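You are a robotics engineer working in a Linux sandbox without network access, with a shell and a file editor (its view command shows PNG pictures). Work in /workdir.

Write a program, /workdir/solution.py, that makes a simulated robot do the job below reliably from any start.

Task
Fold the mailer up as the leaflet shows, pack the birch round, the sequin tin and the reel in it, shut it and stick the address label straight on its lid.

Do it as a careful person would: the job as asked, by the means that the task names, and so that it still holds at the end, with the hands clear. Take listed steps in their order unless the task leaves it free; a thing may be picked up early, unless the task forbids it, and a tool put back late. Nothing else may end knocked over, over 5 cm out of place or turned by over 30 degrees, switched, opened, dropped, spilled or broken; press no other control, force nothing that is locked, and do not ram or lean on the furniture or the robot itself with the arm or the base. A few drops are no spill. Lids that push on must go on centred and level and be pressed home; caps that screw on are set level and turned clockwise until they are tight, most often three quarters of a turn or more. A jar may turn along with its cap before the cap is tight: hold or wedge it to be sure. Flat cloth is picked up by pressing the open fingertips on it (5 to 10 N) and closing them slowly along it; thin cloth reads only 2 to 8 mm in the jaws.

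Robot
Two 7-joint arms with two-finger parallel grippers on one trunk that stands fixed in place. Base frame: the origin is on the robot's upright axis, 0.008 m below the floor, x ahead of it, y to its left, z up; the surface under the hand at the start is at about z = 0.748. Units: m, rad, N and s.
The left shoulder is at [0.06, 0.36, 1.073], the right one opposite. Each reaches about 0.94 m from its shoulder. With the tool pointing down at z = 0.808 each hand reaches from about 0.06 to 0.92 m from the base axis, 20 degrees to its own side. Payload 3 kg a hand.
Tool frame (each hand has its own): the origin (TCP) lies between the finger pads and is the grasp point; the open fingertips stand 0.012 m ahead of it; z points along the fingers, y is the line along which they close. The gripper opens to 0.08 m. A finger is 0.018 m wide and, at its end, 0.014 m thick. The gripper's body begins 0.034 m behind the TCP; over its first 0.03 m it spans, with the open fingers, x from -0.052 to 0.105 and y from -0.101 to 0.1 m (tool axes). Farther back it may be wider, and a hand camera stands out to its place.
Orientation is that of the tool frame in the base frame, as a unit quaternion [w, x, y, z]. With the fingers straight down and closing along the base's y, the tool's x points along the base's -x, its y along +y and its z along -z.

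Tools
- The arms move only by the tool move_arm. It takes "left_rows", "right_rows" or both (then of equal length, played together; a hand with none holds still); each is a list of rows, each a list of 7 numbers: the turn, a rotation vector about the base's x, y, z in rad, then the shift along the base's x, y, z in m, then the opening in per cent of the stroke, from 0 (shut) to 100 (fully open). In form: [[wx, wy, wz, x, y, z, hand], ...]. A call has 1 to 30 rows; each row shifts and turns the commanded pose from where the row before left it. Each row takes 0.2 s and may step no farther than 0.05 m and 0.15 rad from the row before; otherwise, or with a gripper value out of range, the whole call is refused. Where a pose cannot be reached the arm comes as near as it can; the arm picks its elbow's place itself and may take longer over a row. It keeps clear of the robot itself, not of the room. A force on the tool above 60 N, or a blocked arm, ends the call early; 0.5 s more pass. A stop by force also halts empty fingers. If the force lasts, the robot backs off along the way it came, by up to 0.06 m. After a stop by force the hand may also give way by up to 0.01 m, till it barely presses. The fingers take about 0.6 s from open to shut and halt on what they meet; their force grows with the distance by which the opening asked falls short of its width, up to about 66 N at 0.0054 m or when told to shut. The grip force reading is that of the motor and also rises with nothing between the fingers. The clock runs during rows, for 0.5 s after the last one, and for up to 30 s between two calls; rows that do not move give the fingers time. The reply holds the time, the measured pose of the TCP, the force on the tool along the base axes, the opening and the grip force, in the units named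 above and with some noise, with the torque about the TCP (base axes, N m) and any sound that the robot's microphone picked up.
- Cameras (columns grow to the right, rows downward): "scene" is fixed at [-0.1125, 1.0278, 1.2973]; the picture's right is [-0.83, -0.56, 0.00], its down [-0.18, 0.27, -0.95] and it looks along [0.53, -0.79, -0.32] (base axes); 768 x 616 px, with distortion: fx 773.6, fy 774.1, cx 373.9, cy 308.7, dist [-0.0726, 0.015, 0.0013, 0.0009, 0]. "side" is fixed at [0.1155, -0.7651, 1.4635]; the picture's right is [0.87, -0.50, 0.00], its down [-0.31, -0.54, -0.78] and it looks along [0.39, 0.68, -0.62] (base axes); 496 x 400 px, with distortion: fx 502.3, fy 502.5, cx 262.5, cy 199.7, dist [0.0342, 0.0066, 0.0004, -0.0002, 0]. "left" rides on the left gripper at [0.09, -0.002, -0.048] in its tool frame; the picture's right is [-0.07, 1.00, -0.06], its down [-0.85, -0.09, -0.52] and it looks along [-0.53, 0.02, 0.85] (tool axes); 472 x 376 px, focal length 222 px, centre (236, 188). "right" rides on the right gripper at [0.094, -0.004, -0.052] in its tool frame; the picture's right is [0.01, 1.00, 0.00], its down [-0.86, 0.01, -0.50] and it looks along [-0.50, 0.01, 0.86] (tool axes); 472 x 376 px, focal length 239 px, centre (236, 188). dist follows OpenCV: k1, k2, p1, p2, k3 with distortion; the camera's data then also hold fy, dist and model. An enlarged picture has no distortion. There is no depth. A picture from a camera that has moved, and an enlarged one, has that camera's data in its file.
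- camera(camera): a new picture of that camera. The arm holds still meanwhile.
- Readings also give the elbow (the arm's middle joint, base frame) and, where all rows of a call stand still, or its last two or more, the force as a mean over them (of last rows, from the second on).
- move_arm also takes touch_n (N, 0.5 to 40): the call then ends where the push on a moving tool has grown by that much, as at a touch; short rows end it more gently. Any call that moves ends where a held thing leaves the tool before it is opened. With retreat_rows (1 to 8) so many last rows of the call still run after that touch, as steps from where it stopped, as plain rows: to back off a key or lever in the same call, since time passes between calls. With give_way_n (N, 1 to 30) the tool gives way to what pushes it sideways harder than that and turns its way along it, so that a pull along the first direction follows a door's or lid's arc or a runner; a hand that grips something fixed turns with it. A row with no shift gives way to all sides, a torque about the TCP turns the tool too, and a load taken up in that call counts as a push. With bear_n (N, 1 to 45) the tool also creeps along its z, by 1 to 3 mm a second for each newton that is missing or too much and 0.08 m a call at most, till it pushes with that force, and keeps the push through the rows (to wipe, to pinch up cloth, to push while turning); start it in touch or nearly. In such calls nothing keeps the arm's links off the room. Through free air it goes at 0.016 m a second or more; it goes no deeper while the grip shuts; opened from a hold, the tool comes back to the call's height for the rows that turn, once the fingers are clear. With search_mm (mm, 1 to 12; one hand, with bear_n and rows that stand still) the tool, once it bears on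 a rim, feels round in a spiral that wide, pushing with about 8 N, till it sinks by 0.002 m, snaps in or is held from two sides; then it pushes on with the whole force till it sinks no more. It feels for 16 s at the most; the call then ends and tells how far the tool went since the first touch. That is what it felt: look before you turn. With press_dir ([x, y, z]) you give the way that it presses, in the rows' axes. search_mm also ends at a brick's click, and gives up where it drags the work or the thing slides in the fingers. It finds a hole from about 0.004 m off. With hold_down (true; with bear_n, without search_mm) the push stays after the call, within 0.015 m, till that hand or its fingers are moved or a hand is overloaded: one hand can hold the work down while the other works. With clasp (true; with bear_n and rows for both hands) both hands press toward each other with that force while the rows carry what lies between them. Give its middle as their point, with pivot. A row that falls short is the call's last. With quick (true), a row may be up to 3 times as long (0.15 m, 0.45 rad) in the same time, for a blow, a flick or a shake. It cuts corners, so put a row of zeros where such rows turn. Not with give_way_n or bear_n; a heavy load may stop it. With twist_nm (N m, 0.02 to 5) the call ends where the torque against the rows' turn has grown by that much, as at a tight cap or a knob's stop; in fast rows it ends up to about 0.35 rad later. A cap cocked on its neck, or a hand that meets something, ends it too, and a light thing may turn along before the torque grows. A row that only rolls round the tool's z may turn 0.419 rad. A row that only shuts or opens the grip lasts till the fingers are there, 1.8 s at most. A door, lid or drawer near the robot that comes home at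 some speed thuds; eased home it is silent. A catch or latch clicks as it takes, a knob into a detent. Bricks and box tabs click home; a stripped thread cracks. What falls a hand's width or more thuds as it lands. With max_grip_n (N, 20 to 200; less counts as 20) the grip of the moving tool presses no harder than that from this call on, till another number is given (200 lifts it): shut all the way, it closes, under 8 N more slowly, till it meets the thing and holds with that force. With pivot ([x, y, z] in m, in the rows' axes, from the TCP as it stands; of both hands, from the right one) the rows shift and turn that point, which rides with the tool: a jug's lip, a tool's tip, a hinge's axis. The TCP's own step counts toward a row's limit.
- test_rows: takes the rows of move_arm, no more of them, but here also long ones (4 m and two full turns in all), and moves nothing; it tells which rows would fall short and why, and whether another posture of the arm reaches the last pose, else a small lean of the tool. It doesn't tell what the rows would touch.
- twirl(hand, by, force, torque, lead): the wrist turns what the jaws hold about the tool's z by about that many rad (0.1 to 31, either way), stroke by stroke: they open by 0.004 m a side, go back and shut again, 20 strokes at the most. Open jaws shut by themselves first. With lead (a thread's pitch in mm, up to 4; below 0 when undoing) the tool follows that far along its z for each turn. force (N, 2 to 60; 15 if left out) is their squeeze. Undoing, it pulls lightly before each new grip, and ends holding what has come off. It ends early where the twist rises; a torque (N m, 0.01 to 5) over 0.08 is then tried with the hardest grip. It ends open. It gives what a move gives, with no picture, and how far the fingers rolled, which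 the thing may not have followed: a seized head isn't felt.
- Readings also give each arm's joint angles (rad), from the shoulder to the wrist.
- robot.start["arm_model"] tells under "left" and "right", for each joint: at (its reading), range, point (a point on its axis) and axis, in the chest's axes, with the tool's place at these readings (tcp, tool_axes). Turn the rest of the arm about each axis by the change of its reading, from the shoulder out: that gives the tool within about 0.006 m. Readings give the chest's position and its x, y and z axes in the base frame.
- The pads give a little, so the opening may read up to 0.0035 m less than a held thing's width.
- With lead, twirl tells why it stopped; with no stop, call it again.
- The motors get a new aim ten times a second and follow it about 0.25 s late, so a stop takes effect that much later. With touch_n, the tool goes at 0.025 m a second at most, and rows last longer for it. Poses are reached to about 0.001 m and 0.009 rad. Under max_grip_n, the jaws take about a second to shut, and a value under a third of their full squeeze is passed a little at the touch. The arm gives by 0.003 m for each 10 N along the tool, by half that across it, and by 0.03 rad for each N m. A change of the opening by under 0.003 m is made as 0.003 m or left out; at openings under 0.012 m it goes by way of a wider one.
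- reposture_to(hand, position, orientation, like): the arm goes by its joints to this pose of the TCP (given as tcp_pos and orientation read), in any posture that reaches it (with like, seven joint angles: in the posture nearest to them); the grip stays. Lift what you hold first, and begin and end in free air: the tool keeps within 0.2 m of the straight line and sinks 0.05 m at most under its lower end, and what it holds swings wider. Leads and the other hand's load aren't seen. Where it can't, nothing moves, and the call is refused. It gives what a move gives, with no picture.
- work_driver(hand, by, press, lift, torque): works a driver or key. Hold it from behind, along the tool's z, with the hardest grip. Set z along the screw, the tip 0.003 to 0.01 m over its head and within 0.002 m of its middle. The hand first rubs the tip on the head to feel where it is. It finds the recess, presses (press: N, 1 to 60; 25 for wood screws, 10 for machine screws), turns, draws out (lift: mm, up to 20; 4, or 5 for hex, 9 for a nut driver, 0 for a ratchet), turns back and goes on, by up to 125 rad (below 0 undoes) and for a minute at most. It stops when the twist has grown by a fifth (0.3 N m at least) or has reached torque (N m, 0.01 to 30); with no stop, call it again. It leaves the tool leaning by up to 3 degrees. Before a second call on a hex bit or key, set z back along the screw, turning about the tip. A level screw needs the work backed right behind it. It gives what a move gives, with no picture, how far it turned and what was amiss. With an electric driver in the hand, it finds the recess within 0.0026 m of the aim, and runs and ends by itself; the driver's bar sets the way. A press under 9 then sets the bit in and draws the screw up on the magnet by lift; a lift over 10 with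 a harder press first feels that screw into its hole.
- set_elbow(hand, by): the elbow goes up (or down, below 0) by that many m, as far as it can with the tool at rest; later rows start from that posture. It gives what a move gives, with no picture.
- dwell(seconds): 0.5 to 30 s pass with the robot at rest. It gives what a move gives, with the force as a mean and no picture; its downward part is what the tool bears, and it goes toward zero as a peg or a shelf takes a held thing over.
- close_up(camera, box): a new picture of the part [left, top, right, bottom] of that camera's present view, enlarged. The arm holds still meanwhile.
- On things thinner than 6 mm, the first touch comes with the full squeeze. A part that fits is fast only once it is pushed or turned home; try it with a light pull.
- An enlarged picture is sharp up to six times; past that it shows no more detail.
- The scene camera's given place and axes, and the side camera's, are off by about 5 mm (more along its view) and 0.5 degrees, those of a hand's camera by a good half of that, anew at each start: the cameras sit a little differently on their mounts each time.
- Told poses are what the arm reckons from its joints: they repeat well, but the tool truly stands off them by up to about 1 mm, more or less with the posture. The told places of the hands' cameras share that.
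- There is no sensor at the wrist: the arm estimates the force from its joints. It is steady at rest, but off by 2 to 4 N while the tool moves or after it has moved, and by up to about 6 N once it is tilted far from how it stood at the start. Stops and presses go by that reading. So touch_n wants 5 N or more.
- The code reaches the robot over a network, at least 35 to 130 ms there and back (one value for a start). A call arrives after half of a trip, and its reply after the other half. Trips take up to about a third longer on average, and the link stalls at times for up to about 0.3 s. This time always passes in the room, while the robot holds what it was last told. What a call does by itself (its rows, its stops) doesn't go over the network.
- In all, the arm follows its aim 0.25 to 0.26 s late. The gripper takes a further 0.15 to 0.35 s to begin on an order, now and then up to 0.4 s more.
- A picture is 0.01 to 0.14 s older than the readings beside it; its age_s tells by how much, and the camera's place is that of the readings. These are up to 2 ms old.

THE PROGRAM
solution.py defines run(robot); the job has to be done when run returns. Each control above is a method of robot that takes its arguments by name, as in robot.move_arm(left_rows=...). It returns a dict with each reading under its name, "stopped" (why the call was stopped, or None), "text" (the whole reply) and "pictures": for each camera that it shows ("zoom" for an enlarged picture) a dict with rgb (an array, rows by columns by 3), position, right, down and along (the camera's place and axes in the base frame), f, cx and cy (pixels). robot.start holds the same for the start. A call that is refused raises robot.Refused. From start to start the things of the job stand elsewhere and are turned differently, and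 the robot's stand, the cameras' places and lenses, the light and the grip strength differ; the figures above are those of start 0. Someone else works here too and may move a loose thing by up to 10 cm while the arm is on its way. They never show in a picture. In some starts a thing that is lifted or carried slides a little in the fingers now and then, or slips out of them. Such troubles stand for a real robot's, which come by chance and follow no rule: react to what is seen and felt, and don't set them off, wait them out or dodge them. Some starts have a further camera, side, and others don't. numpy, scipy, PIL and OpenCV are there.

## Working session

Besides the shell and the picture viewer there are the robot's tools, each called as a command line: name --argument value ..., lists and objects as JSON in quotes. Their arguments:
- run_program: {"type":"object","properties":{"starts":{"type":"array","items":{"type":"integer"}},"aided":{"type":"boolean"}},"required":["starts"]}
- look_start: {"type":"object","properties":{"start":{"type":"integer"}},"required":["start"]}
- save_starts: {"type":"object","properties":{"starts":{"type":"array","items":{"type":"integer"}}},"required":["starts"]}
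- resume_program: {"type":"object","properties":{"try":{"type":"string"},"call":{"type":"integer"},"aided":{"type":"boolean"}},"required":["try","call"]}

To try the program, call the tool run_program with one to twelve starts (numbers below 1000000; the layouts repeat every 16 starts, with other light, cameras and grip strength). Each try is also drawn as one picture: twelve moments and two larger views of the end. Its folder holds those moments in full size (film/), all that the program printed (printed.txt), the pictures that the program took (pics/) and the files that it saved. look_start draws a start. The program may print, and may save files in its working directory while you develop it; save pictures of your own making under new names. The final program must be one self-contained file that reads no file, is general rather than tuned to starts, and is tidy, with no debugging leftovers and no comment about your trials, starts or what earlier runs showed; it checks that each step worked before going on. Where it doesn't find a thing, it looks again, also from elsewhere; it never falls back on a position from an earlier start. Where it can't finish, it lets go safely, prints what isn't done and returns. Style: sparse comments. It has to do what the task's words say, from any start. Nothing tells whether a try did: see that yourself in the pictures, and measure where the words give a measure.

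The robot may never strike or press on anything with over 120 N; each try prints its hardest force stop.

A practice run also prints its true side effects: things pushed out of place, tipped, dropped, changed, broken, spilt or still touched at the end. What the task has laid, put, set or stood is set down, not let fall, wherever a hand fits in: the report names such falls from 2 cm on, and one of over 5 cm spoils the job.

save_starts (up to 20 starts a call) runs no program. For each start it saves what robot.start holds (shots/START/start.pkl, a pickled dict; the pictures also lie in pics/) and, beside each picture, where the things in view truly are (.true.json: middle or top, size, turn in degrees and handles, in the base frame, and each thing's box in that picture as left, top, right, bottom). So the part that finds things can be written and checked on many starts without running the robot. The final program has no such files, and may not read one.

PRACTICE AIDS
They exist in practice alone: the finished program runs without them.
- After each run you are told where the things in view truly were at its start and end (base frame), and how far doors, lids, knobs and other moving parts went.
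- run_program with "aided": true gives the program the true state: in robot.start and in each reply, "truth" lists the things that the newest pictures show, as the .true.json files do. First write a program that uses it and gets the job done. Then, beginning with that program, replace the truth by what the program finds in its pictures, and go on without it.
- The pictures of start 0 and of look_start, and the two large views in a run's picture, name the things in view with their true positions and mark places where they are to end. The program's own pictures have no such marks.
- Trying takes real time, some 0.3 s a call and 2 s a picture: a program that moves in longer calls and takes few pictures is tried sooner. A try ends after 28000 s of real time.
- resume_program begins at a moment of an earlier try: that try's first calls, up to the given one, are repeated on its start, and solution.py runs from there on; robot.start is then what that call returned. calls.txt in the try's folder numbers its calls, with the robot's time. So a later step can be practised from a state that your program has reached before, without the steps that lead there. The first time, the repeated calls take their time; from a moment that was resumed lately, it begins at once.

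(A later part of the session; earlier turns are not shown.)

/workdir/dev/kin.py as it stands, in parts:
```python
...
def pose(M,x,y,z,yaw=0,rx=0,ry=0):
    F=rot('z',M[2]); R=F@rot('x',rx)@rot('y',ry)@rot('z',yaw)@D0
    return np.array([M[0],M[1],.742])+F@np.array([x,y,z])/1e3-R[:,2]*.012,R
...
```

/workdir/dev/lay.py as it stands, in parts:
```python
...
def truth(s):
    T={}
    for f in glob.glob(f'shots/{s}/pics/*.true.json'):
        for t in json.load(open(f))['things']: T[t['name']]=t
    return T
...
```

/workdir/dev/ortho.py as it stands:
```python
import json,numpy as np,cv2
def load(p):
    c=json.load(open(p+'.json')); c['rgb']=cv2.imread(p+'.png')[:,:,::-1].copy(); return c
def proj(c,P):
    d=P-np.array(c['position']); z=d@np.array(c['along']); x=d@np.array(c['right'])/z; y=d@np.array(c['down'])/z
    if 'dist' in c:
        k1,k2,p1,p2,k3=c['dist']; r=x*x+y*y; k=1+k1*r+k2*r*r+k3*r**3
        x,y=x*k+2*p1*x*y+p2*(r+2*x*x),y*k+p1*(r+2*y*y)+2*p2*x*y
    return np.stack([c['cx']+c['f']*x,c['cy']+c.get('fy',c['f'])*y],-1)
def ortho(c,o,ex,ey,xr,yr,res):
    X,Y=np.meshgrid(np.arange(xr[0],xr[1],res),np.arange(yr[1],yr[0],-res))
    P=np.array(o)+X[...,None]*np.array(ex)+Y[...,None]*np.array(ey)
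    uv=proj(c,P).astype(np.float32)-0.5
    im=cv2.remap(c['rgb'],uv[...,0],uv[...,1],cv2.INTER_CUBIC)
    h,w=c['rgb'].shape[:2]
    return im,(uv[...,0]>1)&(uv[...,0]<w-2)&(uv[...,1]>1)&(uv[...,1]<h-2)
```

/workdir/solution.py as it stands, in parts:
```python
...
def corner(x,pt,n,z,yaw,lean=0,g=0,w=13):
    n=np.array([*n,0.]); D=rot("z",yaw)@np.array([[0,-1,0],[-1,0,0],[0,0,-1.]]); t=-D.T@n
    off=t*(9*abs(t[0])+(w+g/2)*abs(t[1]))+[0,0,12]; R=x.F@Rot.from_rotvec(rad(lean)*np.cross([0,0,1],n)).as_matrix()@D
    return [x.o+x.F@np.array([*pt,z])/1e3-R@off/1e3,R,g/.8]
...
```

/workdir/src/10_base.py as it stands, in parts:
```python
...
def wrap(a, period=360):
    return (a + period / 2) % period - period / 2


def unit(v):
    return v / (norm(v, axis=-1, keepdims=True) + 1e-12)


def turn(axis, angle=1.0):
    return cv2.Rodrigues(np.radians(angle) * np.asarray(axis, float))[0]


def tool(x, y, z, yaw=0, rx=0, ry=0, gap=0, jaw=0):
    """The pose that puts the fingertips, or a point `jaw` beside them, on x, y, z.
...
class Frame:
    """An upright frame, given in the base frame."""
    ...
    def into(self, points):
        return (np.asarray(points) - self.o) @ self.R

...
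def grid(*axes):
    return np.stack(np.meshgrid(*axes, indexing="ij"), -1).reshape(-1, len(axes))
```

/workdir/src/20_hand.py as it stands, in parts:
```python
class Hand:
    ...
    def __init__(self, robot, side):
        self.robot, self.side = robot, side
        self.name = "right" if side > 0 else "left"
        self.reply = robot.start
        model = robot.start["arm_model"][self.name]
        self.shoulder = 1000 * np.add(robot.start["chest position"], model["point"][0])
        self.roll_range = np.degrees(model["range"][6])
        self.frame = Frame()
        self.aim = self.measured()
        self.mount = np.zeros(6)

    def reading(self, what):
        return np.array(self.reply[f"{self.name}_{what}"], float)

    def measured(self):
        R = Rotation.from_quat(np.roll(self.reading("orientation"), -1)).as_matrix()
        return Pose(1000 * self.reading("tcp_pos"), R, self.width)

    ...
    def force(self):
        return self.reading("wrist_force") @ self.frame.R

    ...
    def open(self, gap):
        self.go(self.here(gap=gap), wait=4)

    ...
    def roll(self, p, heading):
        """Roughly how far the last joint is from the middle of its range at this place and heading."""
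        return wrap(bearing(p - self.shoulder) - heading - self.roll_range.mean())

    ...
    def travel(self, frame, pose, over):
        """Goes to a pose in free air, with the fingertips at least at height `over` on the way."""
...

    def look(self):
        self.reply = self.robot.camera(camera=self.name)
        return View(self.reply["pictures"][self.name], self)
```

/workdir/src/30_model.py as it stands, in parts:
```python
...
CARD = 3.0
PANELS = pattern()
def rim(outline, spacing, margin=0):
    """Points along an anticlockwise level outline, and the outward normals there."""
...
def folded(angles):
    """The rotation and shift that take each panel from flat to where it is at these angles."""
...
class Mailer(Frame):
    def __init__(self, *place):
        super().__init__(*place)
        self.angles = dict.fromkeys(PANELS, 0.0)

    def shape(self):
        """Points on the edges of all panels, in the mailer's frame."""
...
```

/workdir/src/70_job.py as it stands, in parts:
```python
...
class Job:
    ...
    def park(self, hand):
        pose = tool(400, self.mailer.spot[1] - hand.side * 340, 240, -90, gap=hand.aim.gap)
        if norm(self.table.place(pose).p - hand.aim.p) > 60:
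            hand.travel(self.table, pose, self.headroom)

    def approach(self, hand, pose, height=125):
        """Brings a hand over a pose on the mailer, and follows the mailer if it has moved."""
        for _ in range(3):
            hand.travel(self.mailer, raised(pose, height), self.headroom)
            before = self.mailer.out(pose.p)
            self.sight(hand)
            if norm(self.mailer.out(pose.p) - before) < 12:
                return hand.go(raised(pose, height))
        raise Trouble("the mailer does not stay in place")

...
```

```bash
cd /workdir/src
cat > 40_see.py <<'EOF'
def hand_spheres(pose, with_camera):
    spheres = [(0, k * (pose.gap / 2 + y), z, r) for k in SIDES
               for y, z, r in ((6, 6, 16), (8, -5, 16), (12, -17, 17), (16, -29, 20))]
    spheres += [(0, y, -66, 42) for y in range(-75, 76, 30)]
    if with_camera:
        spheres += [(60, 0, -80, 30), (102, 0, -62, 38)] + [(0, 0, z, 62) for z in (-120, -180, -240)]
    return [(pose.p + pose.R @ sphere[:3], sphere[3]) for sphere in spheres]


class View:
    """A picture from a hand's camera; what the hands hide reads as NaN."""

    def __init__(self, picture, hand, own, other):
        self.hand, self.tool = hand, own.R
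        self.told = 1000 * np.array(picture["position"])
        self.axes = np.array([picture[name] for name in ("right", "down", "along")])
        self.f, self.centre = picture["f"], np.array([picture["cx"], picture["cy"]]) - 0.5
        self.rgb = cv2.GaussianBlur(np.asarray(picture["rgb"], np.float32), (0, 0), 0.7)
        rays = self.rays(np.indices(self.rgb.shape[1::-1]).T)
        for centre, radius in hand_spheres(own, False) + hand_spheres(other, True):
            to = centre - self.told
            self.rgb[rays @ to > np.sqrt(max(to @ to - radius ** 2, 0))] = np.nan
        r, g, _ = self.rgb.transpose(2, 0, 1)
        self.red = (r - g) / (r + g + 20)

    @property
    def eye(self):
        return self.told + self.tool @ self.hand.mount[:3]

    @property
    def basis(self):
        return turn(self.tool @ self.hand.mount[3:]) @ self.axes.T

    def rays(self, pixels):
        flat = (pixels - self.centre) / self.f
        return unit(np.concatenate([flat, np.ones_like(flat[..., :1])], -1) @ self.basis.T)

    def project(self, points):
        d = (points - self.eye) @ self.basis
        return self.centre + self.f * d[..., :2] / np.maximum(d[..., 2:], 1)

    @staticmethod
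    def sample(field, pixels):
        if field.ndim == 3:
            return np.stack([View.sample(field[..., i], pixels) for i in range(field.shape[2])], -1)
        return ndimage.map_coordinates(field, np.moveaxis(pixels, -1, 0)[::-1], order=1, cval=np.nan)

    def across(self, points, tangents, outward):
        """Pixels of edge points, and the unit steps in the picture that cross the edges outward."""
        at = self.project(points)
        step = unit(self.project(points + tangents) - at)[..., ::-1] * [1, -1]
        return at, step * np.sign(((self.project(points + outward) - at) * step).sum(-1, keepdims=True))

    def edges(self, field, at, step, reach):
        """Where a field falls most steeply near each pixel, and by how much."""
        s = np.arange(-reach - 2, reach + 2.1, 0.5)
        profile = self.sample(field, at[:, None] + s[:, None] * step[:, None])
        fall, s = profile[:, :-6] - profile[:, 6:], s[3:-3]
        fall = norm(fall, axis=2) if fall.ndim == 3 else fall
        seen = ~np.isnan(fall).any(1)
        fall, rows = np.nan_to_num(fall), np.arange(len(at))
        i = (fall * (1 - 0.3 * (s / reach) ** 2))[:, 1:-1].argmax(1) + 1
        a, b, c = (fall[rows, i + j] for j in (-1, 0, 1))
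        offset = s[i] + 0.25 * np.clip((c - a) / np.maximum(2 * b - a - c, 1e-6), -1, 1)
        return at + offset[:, None] * step, np.where(seen, b * (b >= np.maximum(a, c)), np.nan)


class Chart:
    """A level grid of points, for pictures as from straight above."""

    def __init__(self, middle, half, cell):
        self.cell, self.corner = cell, np.array(middle, float) - [half, half, 0]
        steps = np.arange(0, 2 * half + 1e-6, cell)
        self.points = self.corner + grid(steps, steps, [0]).reshape(len(steps), len(steps), 3).swapaxes(0, 1)

    def draw(self, view, field):
        return view.sample(field, view.project(self.points))

    def cells(self, points, eye):
        ray = points - eye
        level = eye + ray * (self.corner[2] - eye[2]) / np.minimum(ray[:, 2:], -20)
        return (level - self.corner)[:, :2] / self.cell

    def place(self, cells):
        return self.corner[:2] + self.cell * np.asarray(cells)


def two_levels(values):
    values = values[~np.isnan(values)]
    low, high = np.percentile(values, [10, 99])
    for _ in range(6):
        split = values >= (low + high) / 2
        low, high = np.median(values[~split]), np.median(values[split])
    return low, high


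def search_mailer(mailer, views, reach, swing):
    """Moves the model to where its outline best covers the red in the views."""
    chart = Chart(mailer.o + CARD * Z, 340 + reach, 5)
    signs = []
    for view in views:
        low, high = two_levels(view.red)
        sign = np.clip(4 * (chart.draw(view, view.red) - low) / (high - low) - 2, -1, 1)
        signs.append(np.nan_to_num(sign).astype(np.float32))
    outlines = [PANELS[key].outline @ R.T + t for key, (R, t) in folded(mailer.angles).items()]
    found = []
    for yaw in mailer.spot[2] + np.arange(-swing, swing + 1, 2.5):
        frame, score = Frame(*mailer.spot[:2], yaw, mailer.z), 0
        for view, sign in zip(views, signs):
            shape = np.zeros((137, 137), np.float32)
            for outline in outlines:
                cells = chart.cells(frame.out(outline), view.eye) - reach / 5
                cv2.fillPoly(shape, [np.round(cells).astype(np.int32)], 1.0)
            score = score + cv2.matchTemplate(sign, shape, cv2.TM_CCORR)
        _, best, _, cell = cv2.minMaxLoc(score)
        found.append((best, *(mailer.spot[:2] + 5 * np.array(cell) - reach), wrap(yaw + 90) - 90))
    mailer.spot = np.array(max(found)[1:])


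class Outline:
    """The points on the panels' edges that a view should show as edges of red."""

    rims = {key: rim(panel.outline, 6, 4) for key, panel in PANELS.items()}
    owner = np.concatenate([[i] * len(points) for i, (points, _) in enumerate(rims.values())])
    flat, outward = map(np.vstack, zip(*rims.values()))

    def __init__(self, mailer, view):
        self.mailer, self.view = mailer, view
        eye = mailer.into(view.eye)
        R, t = (np.array(part)[self.owner] for part in zip(*folded(mailer.angles).values()))
        points, outward = np.einsum("nij,nj->ni", R, self.flat) + t, np.einsum("nij,nj->ni", R, self.outward)
        face = R[:, :, 2]
        slant = (unit(eye - points) * face).sum(1)
        lift = np.sign(slant)[:, None] * CARD / 2
        points = points + lift * face
        cut = ~self.covered(self.flat + 0.7 * self.outward)
        cut_shows = cut & (CARD * view.f * (unit(eye - points) * outward).sum(1) > 1.8 * norm(eye - points, axis=1))
        alone = np.isinf(self.depth(eye, points + 2 * outward)) & np.isinf(self.depth(eye, points + 7 * outward))
        keep = (alone | cut_shows) & (self.depth(eye, points + outward) > 0.99) & (abs(slant) > 0.15)
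        self.owner, self.flat = self.owner[keep], (self.flat + lift * Z)[keep]
        self.at, self.step = view.across(mailer.out(points[keep]), np.cross(face, outward)[keep] @ mailer.R.T,
                                         outward[keep] @ mailer.R.T)

    @staticmethod
    def within(points, outline):
        normals = np.cross(np.roll(outline, -1, 0) - outline, Z)
        return (points @ normals.T <= (outline * normals).sum(1)).all(1)

    def covered(self, points):
        return np.any([self.within(points, panel.outline) for panel in PANELS.values()], 0)

    def depth(self, eye, points):
        """At what share of the way to each point its ray first meets the card."""
        first = np.full(len(points), np.inf)
        for key, (R, t) in folded(self.mailer.angles).items():
            start, ray = (eye - t) @ R, (points - eye) @ R
            share = (CARD / 2 - start[2]) / (ray[:, 2] + 1e-9)
            hit = (share > 0) & self.within(start + share[:, None] * ray, PANELS[key].outline)
            first[hit] = np.minimum(first, share)[hit]
        return first

    def match(self, reach):
        self.found, self.fall = self.view.edges(self.view.red, self.at, self.step, reach)
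        self.good = self.fall > 0.06
        return self

    def errors(self, R, t):
        points = np.einsum("nij,nj->ni", R[self.owner], self.flat) + t[self.owner]
        return ((self.view.project(self.mailer.out(points)) - self.found) * self.step).sum(1)[self.good]


def scan_angle(mailer, view, key):
    """Sets a panel to the angle at which its edges show best."""
    angles, scores, panel = np.arange(-60 if key[0] == "lid" else -30, 125, 1.5), [], list(PANELS).index(key)
    for mailer.angles[key] in angles:
        outline = Outline(mailer, view)
        at, step = (part[outline.owner == panel] for part in (outline.at, outline.step))
        fall = view.sample(view.red, at - 2 * step) - view.sample(view.red, at + 1.5 * step)
        scores.append(np.nansum(np.clip(fall / 0.12, -1, 1) - 0.2))
    mailer.angles[key] = angles[np.argmax(scores)]


def fit_mailer(mailer, views, hands=()):
    """Fits the model's edges to the views, and the given hands' cameras to the model.

    Returns the share of the edges that were found where the model has them.
    """
    give = [3.0 if abs(a) > 8 and key not in mailer.locked else 0.4 for key, a in mailer.angles.items()]
    scale = np.r_[8, 8, 3, 10 if hands else 0, give, np.tile([3, 3, 3, 0.4, 0.4, 0.4], len(hands))]
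    start = np.concatenate([mailer.spot, [mailer.z], list(mailer.angles.values())] + [hand.mount for hand in hands])

    def errors(change):
        spot, z, angles, *mounts = np.split(start + change * scale, np.cumsum([3, 1, len(PANELS), 6]))
        mailer.spot, mailer.z = spot, z[0]
        mailer.angles.update(zip(PANELS, angles))
        for hand, mount in zip(hands, mounts):
            hand.mount = mount
        R, t = map(np.array, zip(*folded(mailer.angles).values()))
        return np.concatenate([outline.errors(R, t) for outline in outlines])

    def cost(change):
        e = errors(change)
        return np.r_[0.6 * np.sign(e) * np.sqrt(np.log1p((e / soft) ** 2)) * soft, change]

    change = np.zeros(len(start))
    for reach, soft in ((10, 4), (6, 2), (3, 0.8), (3, 0.6)):
        outlines = [Outline(mailer, view).match(reach) for view in views]
        change = least_squares(cost, change, method="lm", xtol=1e-3, ftol=1e-3).x
        near = abs(errors(change)) < 1.5
    return near.sum() / max(40, sum(np.isfinite(outline.fall).sum() for outline in outlines))


EOF
python3 - <<'EOF'
import re
p='/workdir/src/20_hand.py'; s=open(p).read()
s=s.replace('''
    def look(self):
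        self.reply = self.robot.camera(camera=self.name)
        return View(self.reply["pictures"][self.name], self)
''','')
open(p,'w').write(s)
p='/workdir/src/30_model.py'; s=open(p).read()
s=s.replace('''dict.fromkeys(PANELS, 0.0)
''','''dict.fromkeys(PANELS, 0.0)
        self.locked = set()
''')
open(p,'w').write(s)
p='/workdir/src/70_job.py'; s=open(p).read()
s=s.replace('''    def approach(self, hand''','''    def look(self, hand):
        hand.reply = hand.robot.camera(camera=hand.name)
        return View(hand.reply["pictures"][hand.name], hand, hand.measured(), self.hands[-hand.side].measured())

    def look_at(self, hand, point, heading, height):
        """A view of a point on the table, looking down and along `heading`."""
        at = np.array(point[:2]) + (90 - 0.35 * (height + 60)) * np.array([cos(heading), sin(heading)])
        arm = at - hand.shoulder[:2]
        at = hand.shoulder[:2] + unit(arm) * np.clip(norm(arm), 300, 730)
        hand.travel(self.table, tool(max(at[0], 330), at[1], height, heading - 90, gap=80), self.headroom)
        return self.look(hand)

    def survey(self):
        mailer = self.mailer
        views = [self.look_at(hand, (440, hand.aim.p[1]), 0, 330) for hand in self.hands.values()]
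        search_mailer(mailer, views, 400, 180)
        middle = mailer.out([0, 70, 0])
        for k, hand in self.hands.items():
            self.park(self.hands[-k])
            views += [self.look_at(hand, middle, k * heading, height) for heading, height in ((-50, 270), (20, 240), (100, 240))]
        fit_mailer(mailer, views, list(self.hands.values()))
        return views

    def approach(self, hand''')
open(p,'w').write(s)
EOF
cd /workdir
cat > dev/tail.py <<'EOF'


# ---- development tail ----
import json, pickle, time, traceback, builtins
np.set_printoptions(precision=1, suppress=True, linewidth=220)
LOG = open("log.txt", "w")
TRUTH, FRESH, NCALL = {}, set(), [0]
def log(*a): builtins.print(NCALL[0], *a, file=LOG, flush=True)
def print(*a): log("PRINT", *a); builtins.print(*[str(x)[:150] for x in a])
NAMES = {("front", 0): "front wall", ("back", 0): "back wall", ("lid", 0): "lid", ("flap", 0): "tuck flap"}
for _k, _s in ((-1, "left"), (1, "right")):
    for _a, _b in (("front ear", "front ear"), ("back ear", "back ear"), ("wing", "lid wing"), ("outer", "outer wall"), ("strip", "wall top"), ("inner", "inner wall")):
        NAMES[_a, _k] = f"{_s} {_b}"
AB = {k: "".join(w[0] for w in n.split()).upper() for k, n in NAMES.items()}
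def note(r):
    for t in r.get("truth") or []:
        old = TRUTH.get(t["name"])
        if old and not t["name"].startswith("mailer") and "centre" in t and t["name"] in ("leaflet", "label feeder", "goods board") and norm(np.subtract(old["centre"], t["centre"])) > .0025:
            log("MOVED", t["name"], old["centre"], t["centre"])
        TRUTH[t["name"]] = t
    FRESH.clear(); FRESH.update(t["name"] for t in r.get("truth") or [])
def true_angles(): return {k: TRUTH["mailer " + n]["now"] for k, n in NAMES.items() if "mailer " + n in TRUTH}
def true_spot(n="mailer"): t = TRUTH[n]; return np.array([t["centre"][0] * 1e3, t["centre"][1] * 1e3, t["yaw"]])
class Spy:
    def __init__(s, robot): s.r, s.start, s.Refused, s.last, s.job = robot, robot.start, robot.Refused, {}, None; note(robot.start)
    def __getattr__(s, name):
        def call(**kw):
            r = getattr(s.r, name)(**kw); NCALL[0] += 1; note(r)
            if name in ("move_arm", "reposture_to"):
                h = [x for x in s.job.hands.values() if x.name + "_rows" in kw or kw.get("hand") == x.name][0]
                keep, h.reply = h.reply, r
                A = true_angles(); ch = " ".join(f"{AB[k]}={a:.0f}" for k, a in A.items() if abs(a - s.last.get(k, 0)) > 2.5)
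                s.last.update({k: a for k, a in A.items() if abs(a - s.last.get(k, 0)) > 2.5})
                who = [f.name for f in traceback.extract_stack()[:-1] if f.name not in ("go", "<lambda>")][-1]
                extra = [l[:170] for l in r["text"].split("\n") if l.startswith("heard") or "out of reach" in l or l.startswith("stopped") and "as was asked" not in l]
                M = f'M{true_spot().astype(int)}t{TRUTH["mailer"]["tilt"]}' if "mailer" in TRUTH else ""
                log(f". {who} {h.name[0]}{h.tip} F{h.force.round().astype(int)} w{h.width:.1f}", M, ch, *extra, "q", h.reading("joint angles"))
                h.reply = keep
            return r
        return call
_init, _look, _attempt = Job.__init__, Job.look, Job.attempt
def init(self, robot): _init(self, robot); robot.job = self
def state(j): return dict(spot=j.mailer.spot.copy(), z=j.mailer.z, angles=dict(j.mailer.angles), locked=set(j.mailer.locked), mounts={k: h.mount.copy() for k, h in j.hands.items()},
    hold=j.hold and tuple(j.hold), gaps={k: h.aim.gap for k, h in j.hands.items()}, room=j.room and (j.room.table, {n: (b.spot, b.size) for n, b in j.room.blocks.items()}))
def look(self, hand):
    v = _look(self, hand)
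    pic = dict(hand.reply["pictures"][hand.name]); pic["rgb"] = cv2.imencode(".png", np.asarray(pic["rgb"]))[1]
    pickle.dump(dict(picture=pic, side=hand.side, own=tuple(hand.measured()), other=tuple(self.hands[-hand.side].measured()), truth=dict(TRUTH), fresh=set(FRESH),
        who=[f.name for f in traceback.extract_stack()[-5:-1]], **state(self)), open(f"v{NCALL[0]:03d}.pkl", "wb"))
    return v
def attempt(self, what, *a, **k):
    log("==", what, f"cpu {time.process_time():.0f}"); STATES[NCALL[0]] = state(self); pickle.dump(STATES, open("states.pkl", "wb"))
    return _attempt(self, what, *a, **k)
STATES = {}
Job.__init__, Job.look, Job.attempt = init, look, attempt
_run = run
def run(robot):
    try: main(Spy(robot))
    except Exception: log(traceback.format_exc()); raise
    finally: json.dump(TRUTH, open("truth.json", "w")); log("end", f"cpu {time.process_time():.0f}")
main = _run
EOF
cat > dev/b.sh <<'EOF'
#!/bin/bash
# builds solution.py with the development tail and whatever comes on stdin
cd /workdir; cat src/*.py dev/tail.py - > solution.py; python3 -m py_compile solution.py
EOF
chmod +x dev/b.sh
dev/b.sh <<'EOF'
def main(robot):
    job = Job(robot); job.survey(); m = job.mailer
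    log("RESULT", m.spot, m.z, true_spot(), TRUTH["mailer"]["foot_top_z"], [h.mount for h in job.hands.values()])
    L, R = job.hands[-1], job.hands[1]
    R.travel(job.table, tool(620, m.spot[1], 230, -90, ry=-20, gap=80), 230); job.look(R)
    job.park(R)
    for h, n in ((L, "sequin tin"), (R, "address label")):
        for heading, height in ((0, 260), (h.side * 70, 190)):
            job.look_at(h, true_spot(n), heading, height)
EOF
cat > dev/t0.py <<'EOF'
import sys,glob,pickle,time; sys.path.insert(0,'dev')
exec("".join(open(f).read() for f in sorted(glob.glob('src/*.py'))))
from lay import truth
np.set_printoptions(precision=1, suppress=True, linewidth=220)
class Rb: pass
for s in (0,1,2,5,7,10,12,15):
    r=Rb(); r.start=pickle.load(open(f'shots/{s}/start.pkl','rb')); j=Job(r); t=time.time()
    V=[View(r.start['pictures'][h.name],h,h.measured(),j.hands[-k].measured()) for k,h in j.hands.items()]
    search_mailer(j.mailer,V,400,180); a=j.mailer.spot.copy(); t1=time.time(); q=fit_mailer(j.mailer,V,list(j.hands.values())); T=truth(s)['mailer']
    print(s,a,j.mailer.spot,round(j.mailer.z),round(q,2),T['centre'],T['yaw'],round(t1-t,1),round(time.time()-t1,1))
EOF
python3 dev/t0.py
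```

```text
0 [ 575.  -20. -190.] [ 574.2  -21.2 -190. ] 750 0.77 [0.575, -0.023, 0.749] 170.0 0.4 0.3
1 [ 510.  -30. -125.] [ 506.3  -31.5 -123.9] 748 0.79 [0.507, -0.033, 0.748] -124.0 0.4 0.3
2 [ 490.  -75. -135.] [ 485.1  -75.3 -135.7] 751 0.79 [0.483, -0.074, 0.75] -136.0 0.3 0.3
5 [ 525.  210. -160.] [ 519.4  214.6 -160.9] 751 0.77 [0.522, 0.213, 0.751] -161.0 0.3 0.3
7 [ 495.  -275.   -67.5] [ 497.2 -274.9  -68.4] 735 0.71 [0.497, -0.277, 0.736] -68.0 0.4 0.4
10 [480.  -65.  -87.5] [476.3 -65.7 -86.3] 744 0.73 [0.479, -0.068, 0.743] -87.0 0.4 0.3
12 [ 530.   90. -100.] [ 535.3   90.5 -101.1] 735 0.78 [0.537, 0.086, 0.733] -101.0 0.4 0.3
15 [ 535.   15. -100.] [ 535.    15.8 -100.4] 739 0.8 [0.535, 0.011, 0.737] -101.0 0.4 0.3
```

run_program --starts '[0,1,2,3,4,5,6,7]' --aided true

```text
start 0: the program crashed; ended at 2 s after 2 calls; force stops 0; side effects: none; picture: runs/053_start0/film.png
truly, at the start (base frame, m): mailer middle [0.575, -0.023, 0.749], turned 170.0 degrees; birch round middle [0.485, 0.205, 0.765], turned 154.0 degrees; mailer inside top [0.574, -0.027, 0.751], turned 170.0 degrees; sequin tin middle [0.51, 0.287, 0.766], turned -8.0 degrees; reel middle [0.557, 0.351, 0.765], turned -3.0 degrees; address label middle [0.499, -0.47, 0.823], turned -100.0 degrees; goods board middle [0.529, 0.282, 0.753], turned -21.0 degrees; mailer back wall middle [0.558, -0.118, 0.749], turned to -0.0 degrees (shut 90.0, open 0.0); mailer lid middle [0.542, -0.211, 0.749], turned to 0.0 degrees (shut 90.0, open 0.0); mailer left lid wing middle [0.653, -0.231, 0.749], turned to 0.0 degrees (shut 90.0, open 0.0); mailer left back ear middle [0.679, -0.138, 0.749], turned to 0.0 degrees (shut 90.0, open 0.0); mailer right front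 ear middle [0.471, 0.091, 0.749], turned to -0.0 degrees (shut 90.0, open 0.0); mailer tuck flap middle [0.526, -0.3, 0.749], turned to -0.0 degrees (shut 90.0, open 0.0); mailer right lid wing middle [0.431, -0.192, 0.749], turned to 0.0 degrees (shut 90.0, open 0.0); mailer right back ear middle [0.438, -0.095, 0.749], turned to 0.0 degrees (shut 90.0, open 0.0); mailer left outer wall middle [0.706, -0.047, 0.749], turned to 0.0 degrees (shut 90.0, open 0.0)
truly, at the end (base frame, m): mailer middle [0.575, -0.023, 0.749], turned 170.0 degrees; birch round middle [0.485, 0.205, 0.765], turned 154.0 degrees; mailer inside top [0.574, -0.027, 0.751], turned 170.0 degrees; sequin tin middle [0.51, 0.287, 0.766], turned -8.0 degrees; reel middle [0.557, 0.351, 0.765], turned -3.0 degrees; address label middle [0.499, -0.47, 0.823], turned -100.0 degrees; mailer back wall middle [0.558, -0.118, 0.749], turned to -0.0 degrees (shut 90.0, open 0.0); mailer lid middle [0.542, -0.211, 0.749], turned to 0.0 degrees (shut 90.0, open 0.0); mailer left lid wing middle [0.653, -0.231, 0.749], turned to 0.0 degrees (shut 90.0, open 0.0); mailer left back ear middle [0.679, -0.138, 0.749], turned to 0.0 degrees (shut 90.0, open 0.0); mailer tuck flap middle [0.526, -0.3, 0.749], turned to -0.0 degrees (shut 90.0, open 0.0); mailer right lid wing middle [0.431, -0.192, 0.749], turned to 0.0 degrees (shut 90.0, open 0.0); goods board middle [0.529, 0.282, 0.753], turned -21.0 degrees; mailer right back ear middle [0.438, -0.095, 0.749], turned to 0.0 degrees (shut 90.0, open 0.0); mailer left outer wall middle [0.706, -0.047, 0.749], turned to 0.0 degrees (shut 90.0, open 0.0); mailer left wall top middle [0.743, -0.053, 0.749], turned to 0.0 degrees (shut 90.0, open 0.0)
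truly, parts that move: mailer back wall turns from 90 (shut) to 0 (open) degrees: -0 at the start, -0 to -0 on the way, -0 at the end; mailer lid turns from 90 (shut) to 0 (open) degrees: 0 at the start, 0 to 0 on the way, 0 at the end; mailer left lid wing turns from 90 (shut) to 0 (open) degrees: 0 at the start, 0 to 0 on the way, 0 at the end; mailer left back ear turns from 90 (shut) to 0 (open) degrees: 0 at the start, 0 to 0 on the way, 0 at the end; mailer right front ear turns from 90 (shut) to 0 (open) degrees: -0 at the start, -0 to -0 on the way, -0 at the end; mailer tuck flap turns from 90 (shut) to 0 (open) degrees: -0 at the start, -0 to -0 on the way, -0 at the end; mailer right lid wing turns from 90 (shut) to 0 (open) degrees: 0 at the start, 0 to 0 on the way, 0 at the end; mailer right back ear turns from 90 (shut) to 0 (open) degrees: 0 at the start, 0 to 0 on the way, 0 at the end
Traceback (most recent call last):
  File "solution.py", line 1166, in run
    try: main(Spy(robot))
         ~~~~^^^^^^^^^^^^
  File "solution.py", line 1171, in main
    job = Job(robot); job.survey(); m = job.mailer
                      ~~~~~~~~~~^^
  File "solution.py", line 908, in survey
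    views = [self.look_at(hand, (440, hand.aim.p[1]), 0, 330) for hand in self.hands.values()]
             ~~~~~~~~~~~~^^^^^^^^^^^^^^^^^^^^^^^^^^^^^^^^^^^^
  File "solution.py", line 904, in look_at
    return self.look(hand)
           ~~~~~~~~~^^^^^^
  File "solution.py", line 1154, in look
    v = _look(self, hand)
  File "solution.py", line 896, in look
    return View(hand.reply["pictures"][hand.name], hand, hand.measured(), self.hands[-hand.side].measured())
                                                         ~~~~~~~~~~~~~^^
  File "solution.py", line 128, in measured
    R = Rotation.from_quat(np.roll(self.reading("orientation"), -1)).as_matrix()
                                   ~~~~~~~~~~~~^^^^^^^^^^^^^^^
  File "solution.py", line 125, in reading
    return np.array(self.reply[f"{self.name}_{what}"], float)
                    ~~~~~~~~~~^^^^^^^^^^^^^^^^^^^^^^^
KeyError: 'left_orientation'

start 1: the program crashed; ended at 2 s after 2 calls; force stops 0; side effects: none; picture: runs/053_start1/film.png
truly, at the start (base frame, m): mailer middle [0.507, -0.033, 0.748], turned -124.0 degrees; birch round middle [0.665, 0.251, 0.763], turned 33.0 degrees; mailer inside top [0.51, -0.035, 0.749], turned -124.0 degrees; sequin tin middle [0.591, 0.293, 0.763], turned -99.0 degrees; reel middle [0.491, 0.292, 0.763], turned -59.0 degrees; address label middle [0.444, -0.402, 0.821], turned -96.0 degrees; mailer right back ear middle [0.517, -0.187, 0.748], turned to 0.0 degrees (shut 90.0, open 0.0); goods board middle [0.589, 0.283, 0.75], turned 80.0 degrees; mailer right lid wing middle [0.602, -0.233, 0.748], turned to 0.0 degrees (shut 90.0, open 0.0); mailer back wall middle [0.587, -0.087, 0.748], turned to -0.0 degrees (shut 90.0, open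 0.0); mailer lid middle [0.665, -0.139, 0.748], turned to 0.0 degrees (shut 90.0, open 0.0); mailer right outer wall middle [0.433, -0.143, 0.748], turned to 0.0 degrees (shut 90.0, open 0.0); mailer right wall top middle [0.411, -0.174, 0.748], turned to 0.0 degrees (shut 90.0, open 0.0); mailer tuck flap middle [0.74, -0.19, 0.748], turned to -0.0 degrees (shut 90.0, open 0.0); mailer right inner wall middle [0.39, -0.205, 0.748], turned to 0.0 degrees (shut 90.0, open 0.0); mailer left lid wing middle [0.728, -0.046, 0.748], turned to 0.0 degrees (shut 90.0, open 0.0)
truly, at the end (base frame, m): mailer middle [0.507, -0.033, 0.748], turned -124.0 degrees; birch round middle [0.665, 0.251, 0.763], turned 33.0 degrees; mailer inside top [0.51, -0.035, 0.749], turned -124.0 degrees; sequin tin middle [0.591, 0.293, 0.763], turned -99.0 degrees; reel middle [0.491, 0.292, 0.763], turned -59.0 degrees; address label middle [0.444, -0.402, 0.821], turned -96.0 degrees; mailer right back ear middle [0.517, -0.187, 0.748], turned to 0.0 degrees (shut 90.0, open 0.0); mailer right lid wing middle [0.602, -0.233, 0.748], turned to 0.0 degrees (shut 90.0, open 0.0); mailer back wall middle [0.587, -0.087, 0.748], turned to -0.0 degrees (shut 90.0, open 0.0); mailer lid middle [0.665, -0.139, 0.748], turned to 0.0 degrees (shut 90.0, open 0.0); mailer right outer wall middle [0.433, -0.143, 0.748], turned to 0.0 degrees (shut 90.0, open 0.0); mailer right wall top middle [0.411, -0.174, 0.748], turned to 0.0 degrees (shut 90.0, open 0.0); mailer tuck flap middle [0.74, -0.19, 0.748], turned to -0.0 degrees (shut 90.0, open 0.0); mailer right inner wall middle [0.39, -0.205, 0.748], turned to 0.0 degrees (shut 90.0, open 0.0); mailer left lid wing middle [0.728, -0.046, 0.748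], turned to 0.0 degrees (shut 90.0, open 0.0); mailer left back ear middle [0.654, 0.016, 0.748], turned to 0.0 degrees (shut 90.0, open 0.0)
truly, parts that move: mailer right back ear turns from 90 (shut) to 0 (open) degrees: 0 at the start, 0 to 0 on the way, 0 at the end; mailer right lid wing turns from 90 (shut) to 0 (open) degrees: 0 at the start, 0 to 0 on the way, 0 at the end; mailer back wall turns from 90 (shut) to 0 (open) degrees: -0 at the start, -0 to -0 on the way, -0 at the end; mailer lid turns from 90 (shut) to 0 (open) degrees: 0 at the start, 0 to 0 on the way, 0 at the end; mailer right outer wall turns from 90 (shut) to 0 (open) degrees: 0 at the start, 0 to 0 on the way, 0 at the end; mailer right wall top turns from 90 (shut) to 0 (open) degrees: 0 at the start, 0 to 0 on the way, 0 at the end; mailer tuck flap turns from 90 (shut) to 0 (open) degrees: -0 at the start, -0 to -0 on the way, -0 at the end; mailer right inner wall turns from 90 (shut) to 0 (open) degrees: 0 at the start, 0 to 0 on the way, 0 at the end
Traceback (most recent call last):
  File "solution.py", line 1166, in run
    try: main(Spy(robot))
         ~~~~^^^^^^^^^^^^
  File "solution.py", line 1171, in main
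    job = Job(robot); job.survey(); m = job.mailer
                      ~~~~~~~~~~^^
  File "solution.py", line 908, in survey
    views = [self.look_at(hand, (440, hand.aim.p[1]), 0, 330) for hand in self.hands.values()]
             ~~~~~~~~~~~~^^^^^^^^^^^^^^^^^^^^^^^^^^^^^^^^^^^^
  File "solution.py", line 904, in look_at
    return self.look(hand)
           ~~~~~~~~~^^^^^^
  File "solution.py", line 1154, in look
    v = _look(self, hand)
  File "solution.py", line 896, in look
    return View(hand.reply["pictures"][hand.name], hand, hand.measured(), self.hands[-hand.side].measured())
                                                         ~~~~~~~~~~~~~^^
  File "solution.py", line 128, in measured
    R = Rotation.from_quat(np.roll(self.reading("orientation"), -1)).as_matrix()
                                   ~~~~~~~~~~~~^^^^^^^^^^^^^^^
  File "solution.py", line 125, in reading
    return np.array(self.reply[f"{self.name}_{what}"], float)
                    ~~~~~~~~~~^^^^^^^^^^^^^^^^^^^^^^^
KeyError: 'left_orientation'

start 2: the program crashed; ended at 2 s after 2 calls; force stops 0; side effects: none; picture: runs/053_start2/film.png
truly, at the start (base frame, m): mailer middle [0.483, -0.074, 0.75], turned -136.0 degrees; birch round middle [0.478, 0.324, 0.765], turned 5.0 degrees; mailer inside top [0.485, -0.077, 0.751], turned -136.0 degrees; sequin tin middle [0.575, 0.279, 0.765], turned -75.0 degrees; reel middle [0.651, 0.294, 0.766], turned 84.0 degrees; address label middle [0.453, -0.46, 0.823], turned -82.0 degrees; mailer back wall middle [0.55, -0.143, 0.75], turned to -0.0 degrees (shut 90.0, open 0.0); mailer right back ear middle [0.461, -0.227, 0.75], turned to 0.0 degrees (shut 90.0, open 0.0); mailer lid middle [0.616, -0.21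, 0.75], turned to 0.0 degrees (shut 90.0, open 0.0); goods board middle [0.567, 0.285, 0.753], turned -101.0 degrees; mailer right lid wing middle [0.535, -0.29, 0.75], turned to 0.0 degrees (shut 90.0, open 0.0); mailer right outer wall middle [0.387, -0.167, 0.75], turned to 0.0 degrees (shut 90.0, open 0.0); mailer left back ear middle [0.636, -0.056, 0.75], turned to 0.0 degrees (shut 90.0, open 0.0); mailer left lid wing middle [0.697, -0.132, 0.75], turned to 0.0 degrees (shut 90.0, open 0.0); mailer right wall top middle [0.36, -0.193, 0.75], turned to 0.0 degrees (shut 90.0, open 0.0); mailer tuck flap middle [0.679, -0.275, 0.75], turned to -0.0 degrees (shut 90.0, open 0.0)
truly, at the end (base frame, m): mailer middle [0.483, -0.074, 0.75], turned -136.0 degrees; birch round middle [0.478, 0.324, 0.765], turned 5.0 degrees; mailer inside top [0.485, -0.077, 0.751], turned -136.0 degrees; sequin tin middle [0.575, 0.279, 0.765], turned -75.0 degrees; reel middle [0.651, 0.294, 0.766], turned 84.0 degrees; address label middle [0.453, -0.46, 0.823], turned -82.0 degrees; mailer back wall middle [0.55, -0.143, 0.75], turned to -0.0 degrees (shut 90.0, open 0.0); mailer right back ear middle [0.461, -0.227, 0.75], turned to 0.0 degrees (shut 90.0, open 0.0); mailer lid middle [0.616, -0.21, 0.75], turned to 0.0 degrees (shut 90.0, open 0.0); mailer right lid wing middle [0.535, -0.29, 0.75], turned to 0.0 degrees (shut 90.0, open 0.0); mailer right outer wall middle [0.387, -0.167, 0.75], turned to 0.0 degrees (shut 90.0, open 0.0); mailer left back ear middle [0.636, -0.056, 0.75], turned to 0.0 degrees (shut 90.0, open 0.0); mailer left lid wing middle [0.697, -0.132, 0.75], turned to 0.0 degrees (shut 90.0, open 0.0); mailer right wall top middle [0.36, -0.193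, 0.75], turned to 0.0 degrees (shut 90.0, open 0.0); mailer tuck flap middle [0.679, -0.275, 0.75], turned to -0.0 degrees (shut 90.0, open 0.0); mailer left outer wall middle [0.578, 0.019, 0.75], turned to 0.0 degrees (shut 90.0, open 0.0)
truly, parts that move: mailer back wall turns from 90 (shut) to 0 (open) degrees: -0 at the start, -0 to -0 on the way, -0 at the end; mailer right back ear turns from 90 (shut) to 0 (open) degrees: 0 at the start, 0 to 0 on the way, 0 at the end; mailer lid turns from 90 (shut) to 0 (open) degrees: 0 at the start, 0 to 0 on the way, 0 at the end; mailer right lid wing turns from 90 (shut) to 0 (open) degrees: 0 at the start, 0 to 0 on the way, 0 at the end; mailer right outer wall turns from 90 (shut) to 0 (open) degrees: 0 at the start, 0 to 0 on the way, 0 at the end; mailer left back ear turns from 90 (shut) to 0 (open) degrees: 0 at the start, 0 to 0 on the way, 0 at the end; mailer left lid wing turns from 90 (shut) to 0 (open) degrees: 0 at the start, 0 to 0 on the way, 0 at the end; mailer right wall top turns from 90 (shut) to 0 (open) degrees: 0 at the start, 0 to 0 on the way, 0 at the end
Traceback (most recent call last):
  File "solution.py", line 1166, in run
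    try: main(Spy(robot))
         ~~~~^^^^^^^^^^^^
  File "solution.py", line 1171, in main
    job = Job(robot); job.survey(); m = job.mailer
                      ~~~~~~~~~~^^
  File "solution.py", line 908, in survey
    views = [self.look_at(hand, (440, hand.aim.p[1]), 0, 330) for hand in self.hands.values()]
             ~~~~~~~~~~~~^^^^^^^^^^^^^^^^^^^^^^^^^^^^^^^^^^^^
  File "solution.py", line 904, in look_at
    return self.look(hand)
           ~~~~~~~~~^^^^^^
  File "solution.py", line 1154, in look
    v = _look(self, hand)
  File "solution.py", line 896, in look
    return View(hand.reply["pictures"][hand.name], hand, hand.measured(), self.hands[-hand.side].measured())
                                                         ~~~~~~~~~~~~~^^
  File "solution.py", line 128, in measured
    R = Rotation.from_quat(np.roll(self.reading("orientation"), -1)).as_matrix()
                                   ~~~~~~~~~~~~^^^^^^^^^^^^^^^
  File "solution.py", line 125, in reading
    return np.array(self.reply[f"{self.name}_{what}"], float)
                    ~~~~~~~~~~^^^^^^^^^^^^^^^^^^^^^^^
KeyError: 'left_orientation'

start 3: the program crashed; ended at 2 s after 2 calls; force stops 0; side effects: none; picture: runs/053_start3/film.png
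truly, at the start (base frame, m): mailer middle [0.418, 0.022, 0.743], turned -72.0 degrees; birch round middle [0.579, 0.367, 0.759], turned -135.0 degrees; mailer inside top [0.422, 0.024, 0.745], turned -72.0 degrees; sequin tin middle [0.49, 0.406, 0.759], turned 164.0 degrees; reel middle [0.414, 0.447, 0.758], turned -114.0 degrees; address label middle [0.517, -0.366, 0.817], turned -85.0 degrees; goods board middle [0.508, 0.391, 0.746], turned 68.0 degrees; mailer right back ear middle [0.546, -0.065, 0.743], turned to 0.0 degrees (shut 90.0, open 0.0); mailer right outer wall middle [0.459, -0.104, 0.743], turned to 0.0 degrees (shut 90.0, open 0.0); mailer right wall top middle [0.471, -0.14, 0.743], turned to 0.0 degrees (shut 90.0, open 0.0); mailer right inner wall middle [0.482, -0.175, 0.743], turned to 0.0 degrees (shut 90.0, open 0.0); mailer right lid wing middle [0.634, -0.026, 0.743], turned to 0.0 degrees (shut 90.0, open 0.0); mailer left lid wing middle [0.564, 0.189, 0.743], turned to 0.0 degrees (shut 90.0, open 0.0); mailer back wall middle [0.509, 0.052, 0.743], turned to -0.0 degrees (shut 90.0, open 0.0); mailer right front ear middle [0.366, -0.123, 0.743], turned to -0.0 degrees (shut 90.0, open 0.0); mailer left back ear middle [0.47, 0.168, 0.743], turned to 0.0 degrees (shut 90.0, open 0.0)
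truly, at the end (base frame, m): mailer middle [0.418, 0.022, 0.743], turned -72.0 degrees; birch round middle [0.579, 0.367, 0.759], turned -135.0 degrees; mailer inside top [0.422, 0.024, 0.745], turned -72.0 degrees; sequin tin middle [0.49, 0.406, 0.759], turned 164.0 degrees; reel middle [0.414, 0.447, 0.758], turned -114.0 degrees; address label middle [0.517, -0.366, 0.817], turned -85.0 degrees; mailer right back ear middle [0.546, -0.065, 0.743], turned to 0.0 degrees (shut 90.0, open 0.0); mailer right outer wall middle [0.459, -0.104, 0.743], turned to 0.0 degrees (shut 90.0, open 0.0); mailer right wall top middle [0.471, -0.14, 0.743], turned to 0.0 degrees (shut 90.0, open 0.0); mailer right inner wall middle [0.482, -0.175, 0.743], turned to 0.0 degrees (shut 90.0, open 0.0); mailer right lid wing middle [0.634, -0.026, 0.743], turned to 0.0 degrees (shut 90.0, open 0.0); mailer back wall middle [0.509, 0.052, 0.743], turned to -0.0 degrees (shut 90.0, open 0.0); mailer right front ear middle [0.366, -0.123, 0.743], turned to -0.0 degrees (shut 90.0, open 0.0); goods board middle [0.508, 0.391, 0.746], turned 68.0 degrees; mailer lid middle [0.599, 0.081, 0.743], turned to -0.0 degrees (shut 90.0, open 0.0); mailer left inner wall middle [0.353, 0.22, 0.743], turned to 0.0 degrees (shut 90.0, open 0.0)
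truly, parts that move: mailer right back ear turns from 90 (shut) to 0 (open) degrees: 0 at the start, 0 to 0 on the way, 0 at the end; mailer right outer wall turns from 90 (shut) to 0 (open) degrees: 0 at the start, 0 to 0 on the way, 0 at the end; mailer right wall top turns from 90 (shut) to 0 (open) degrees: 0 at the start, 0 to 0 on the way, 0 at the end; mailer right inner wall turns from 90 (shut) to 0 (open) degrees: 0 at the start, 0 to 0 on the way, 0 at the end; mailer right lid wing turns from 90 (shut) to 0 (open) degrees: 0 at the start, 0 to 0 on the way, 0 at the end; mailer left lid wing turns from 90 (shut) to 0 (open) degrees: 0 at the start, 0 to 0 on the way, 0 at the end; mailer back wall turns from 90 (shut) to 0 (open) degrees: -0 at the start, -0 to -0 on the way, -0 at the end; mailer right front ear turns from 90 (shut) to 0 (open) degrees: -0 at the start, -0 to -0 on the way, -0 at the end
Traceback (most recent call last):
  File "solution.py", line 1166, in run
    try: main(Spy(robot))
         ~~~~^^^^^^^^^^^^
  File "solution.py", line 1171, in main
    job = Job(robot); job.survey(); m = job.mailer
                      ~~~~~~~~~~^^
  File "solution.py", line 908, in survey
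    views = [self.look_at(hand, (440, hand.aim.p[1]), 0, 330) for hand in self.hands.values()]
             ~~~~~~~~~~~~^^^^^^^^^^^^^^^^^^^^^^^^^^^^^^^^^^^^
  File "solution.py", line 904, in look_at
    return self.look(hand)
           ~~~~~~~~~^^^^^^
  File "solution.py", line 1154, in look
    v = _look(self, hand)
  File "solution.py", line 896, in look
    return View(hand.reply["pictures"][hand.name], hand, hand.measured(), self.hands[-hand.side].measured())
                                                         ~~~~~~~~~~~~~^^
  File "solution.py", line 128, in measured
    R = Rotation.from_quat(np.roll(self.reading("orientation"), -1)).as_matrix()
                                   ~~~~~~~~~~~~^^^^^^^^^^^^^^^
  File "solution.py", line 125, in reading
    return np.array(self.reply[f"{self.name}_{what}"], float)
                    ~~~~~~~~~~^^^^^^^^^^^^^^^^^^^^^^^
KeyError: 'left_orientation'

start 4: the program crashed; ended at 2 s after 2 calls; force stops 0; side effects: none; picture: runs/053_start4/film.png
truly, at the start (base frame, m): mailer middle [0.448, -0.058, 0.734], turned -92.0 degrees; birch round middle [0.649, 0.358, 0.749], turned -47.0 degrees; mailer inside top [0.452, -0.058, 0.736], turned -92.0 degrees; sequin tin middle [0.57, 0.342, 0.75], turned -123.0 degrees; reel middle [0.507, 0.307, 0.75], turned 167.0 degrees; address label middle [0.462, -0.363, 0.808], turned -97.0 degrees; mailer right lid wing middle [0.635, -0.177, 0.734], turned to 0.0 degrees (shut 90.0, open 0.0); mailer lid middle [0.638, -0.064, 0.734], turned to -0.0 degrees (shut 90.0, open 0.0); mailer right back ear middle [0.538, -0.183, 0.734], turned to 0.0 degrees (shut 90.0, open 0.0); mailer back wall middle [0.544, -0.061, 0.734], turned to -0.0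 degrees (shut 90.0, open 0.0); mailer tuck flap middle [0.729, -0.067, 0.734], turned to -0.0 degrees (shut 90.0, open 0.0); mailer right outer wall middle [0.443, -0.19, 0.734], turned to 0.0 degrees (shut 90.0, open 0.0); mailer right wall top middle [0.442, -0.228, 0.734], turned to 0.0 degrees (shut 90.0, open 0.0); mailer left lid wing middle [0.642, 0.049, 0.734], turned to 0.0 degrees (shut 90.0, open 0.0); goods board middle [0.588, 0.319, 0.737], turned 117.0 degrees; label feeder middle [0.487, -0.367, 0.77], turned -97.0 degrees
truly, at the end (base frame, m): mailer middle [0.448, -0.058, 0.734], turned -92.0 degrees; birch round middle [0.649, 0.358, 0.749], turned -47.0 degrees; mailer inside top [0.452, -0.058, 0.736], turned -92.0 degrees; sequin tin middle [0.57, 0.342, 0.75], turned -123.0 degrees; reel middle [0.507, 0.307, 0.75], turned 167.0 degrees; address label middle [0.462, -0.363, 0.808], turned -97.0 degrees; mailer right lid wing middle [0.635, -0.177, 0.734], turned to 0.0 degrees (shut 90.0, open 0.0); mailer lid middle [0.638, -0.064, 0.734], turned to -0.0 degrees (shut 90.0, open 0.0); mailer right back ear middle [0.538, -0.183, 0.734], turned to 0.0 degrees (shut 90.0, open 0.0); mailer back wall middle [0.544, -0.061, 0.734], turned to -0.0 degrees (shut 90.0, open 0.0); mailer tuck flap middle [0.729, -0.067, 0.734], turned to -0.0 degrees (shut 90.0, open 0.0); mailer right outer wall middle [0.443, -0.19, 0.734], turned to 0.0 degrees (shut 90.0, open 0.0); mailer right wall top middle [0.442, -0.228, 0.734], turned to 0.0 degrees (shut 90.0, open 0.0); mailer left lid wing middle [0.642, 0.049, 0.734], turned to 0.0 degrees (shut 90.0, open 0.0); label feeder middle [0.487, -0.367, 0.77], turned -97.0 degrees; mailer right inner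 wall middle [0.44, -0.266, 0.734], turned to 0.0 degrees (shut 90.0, open 0.0)
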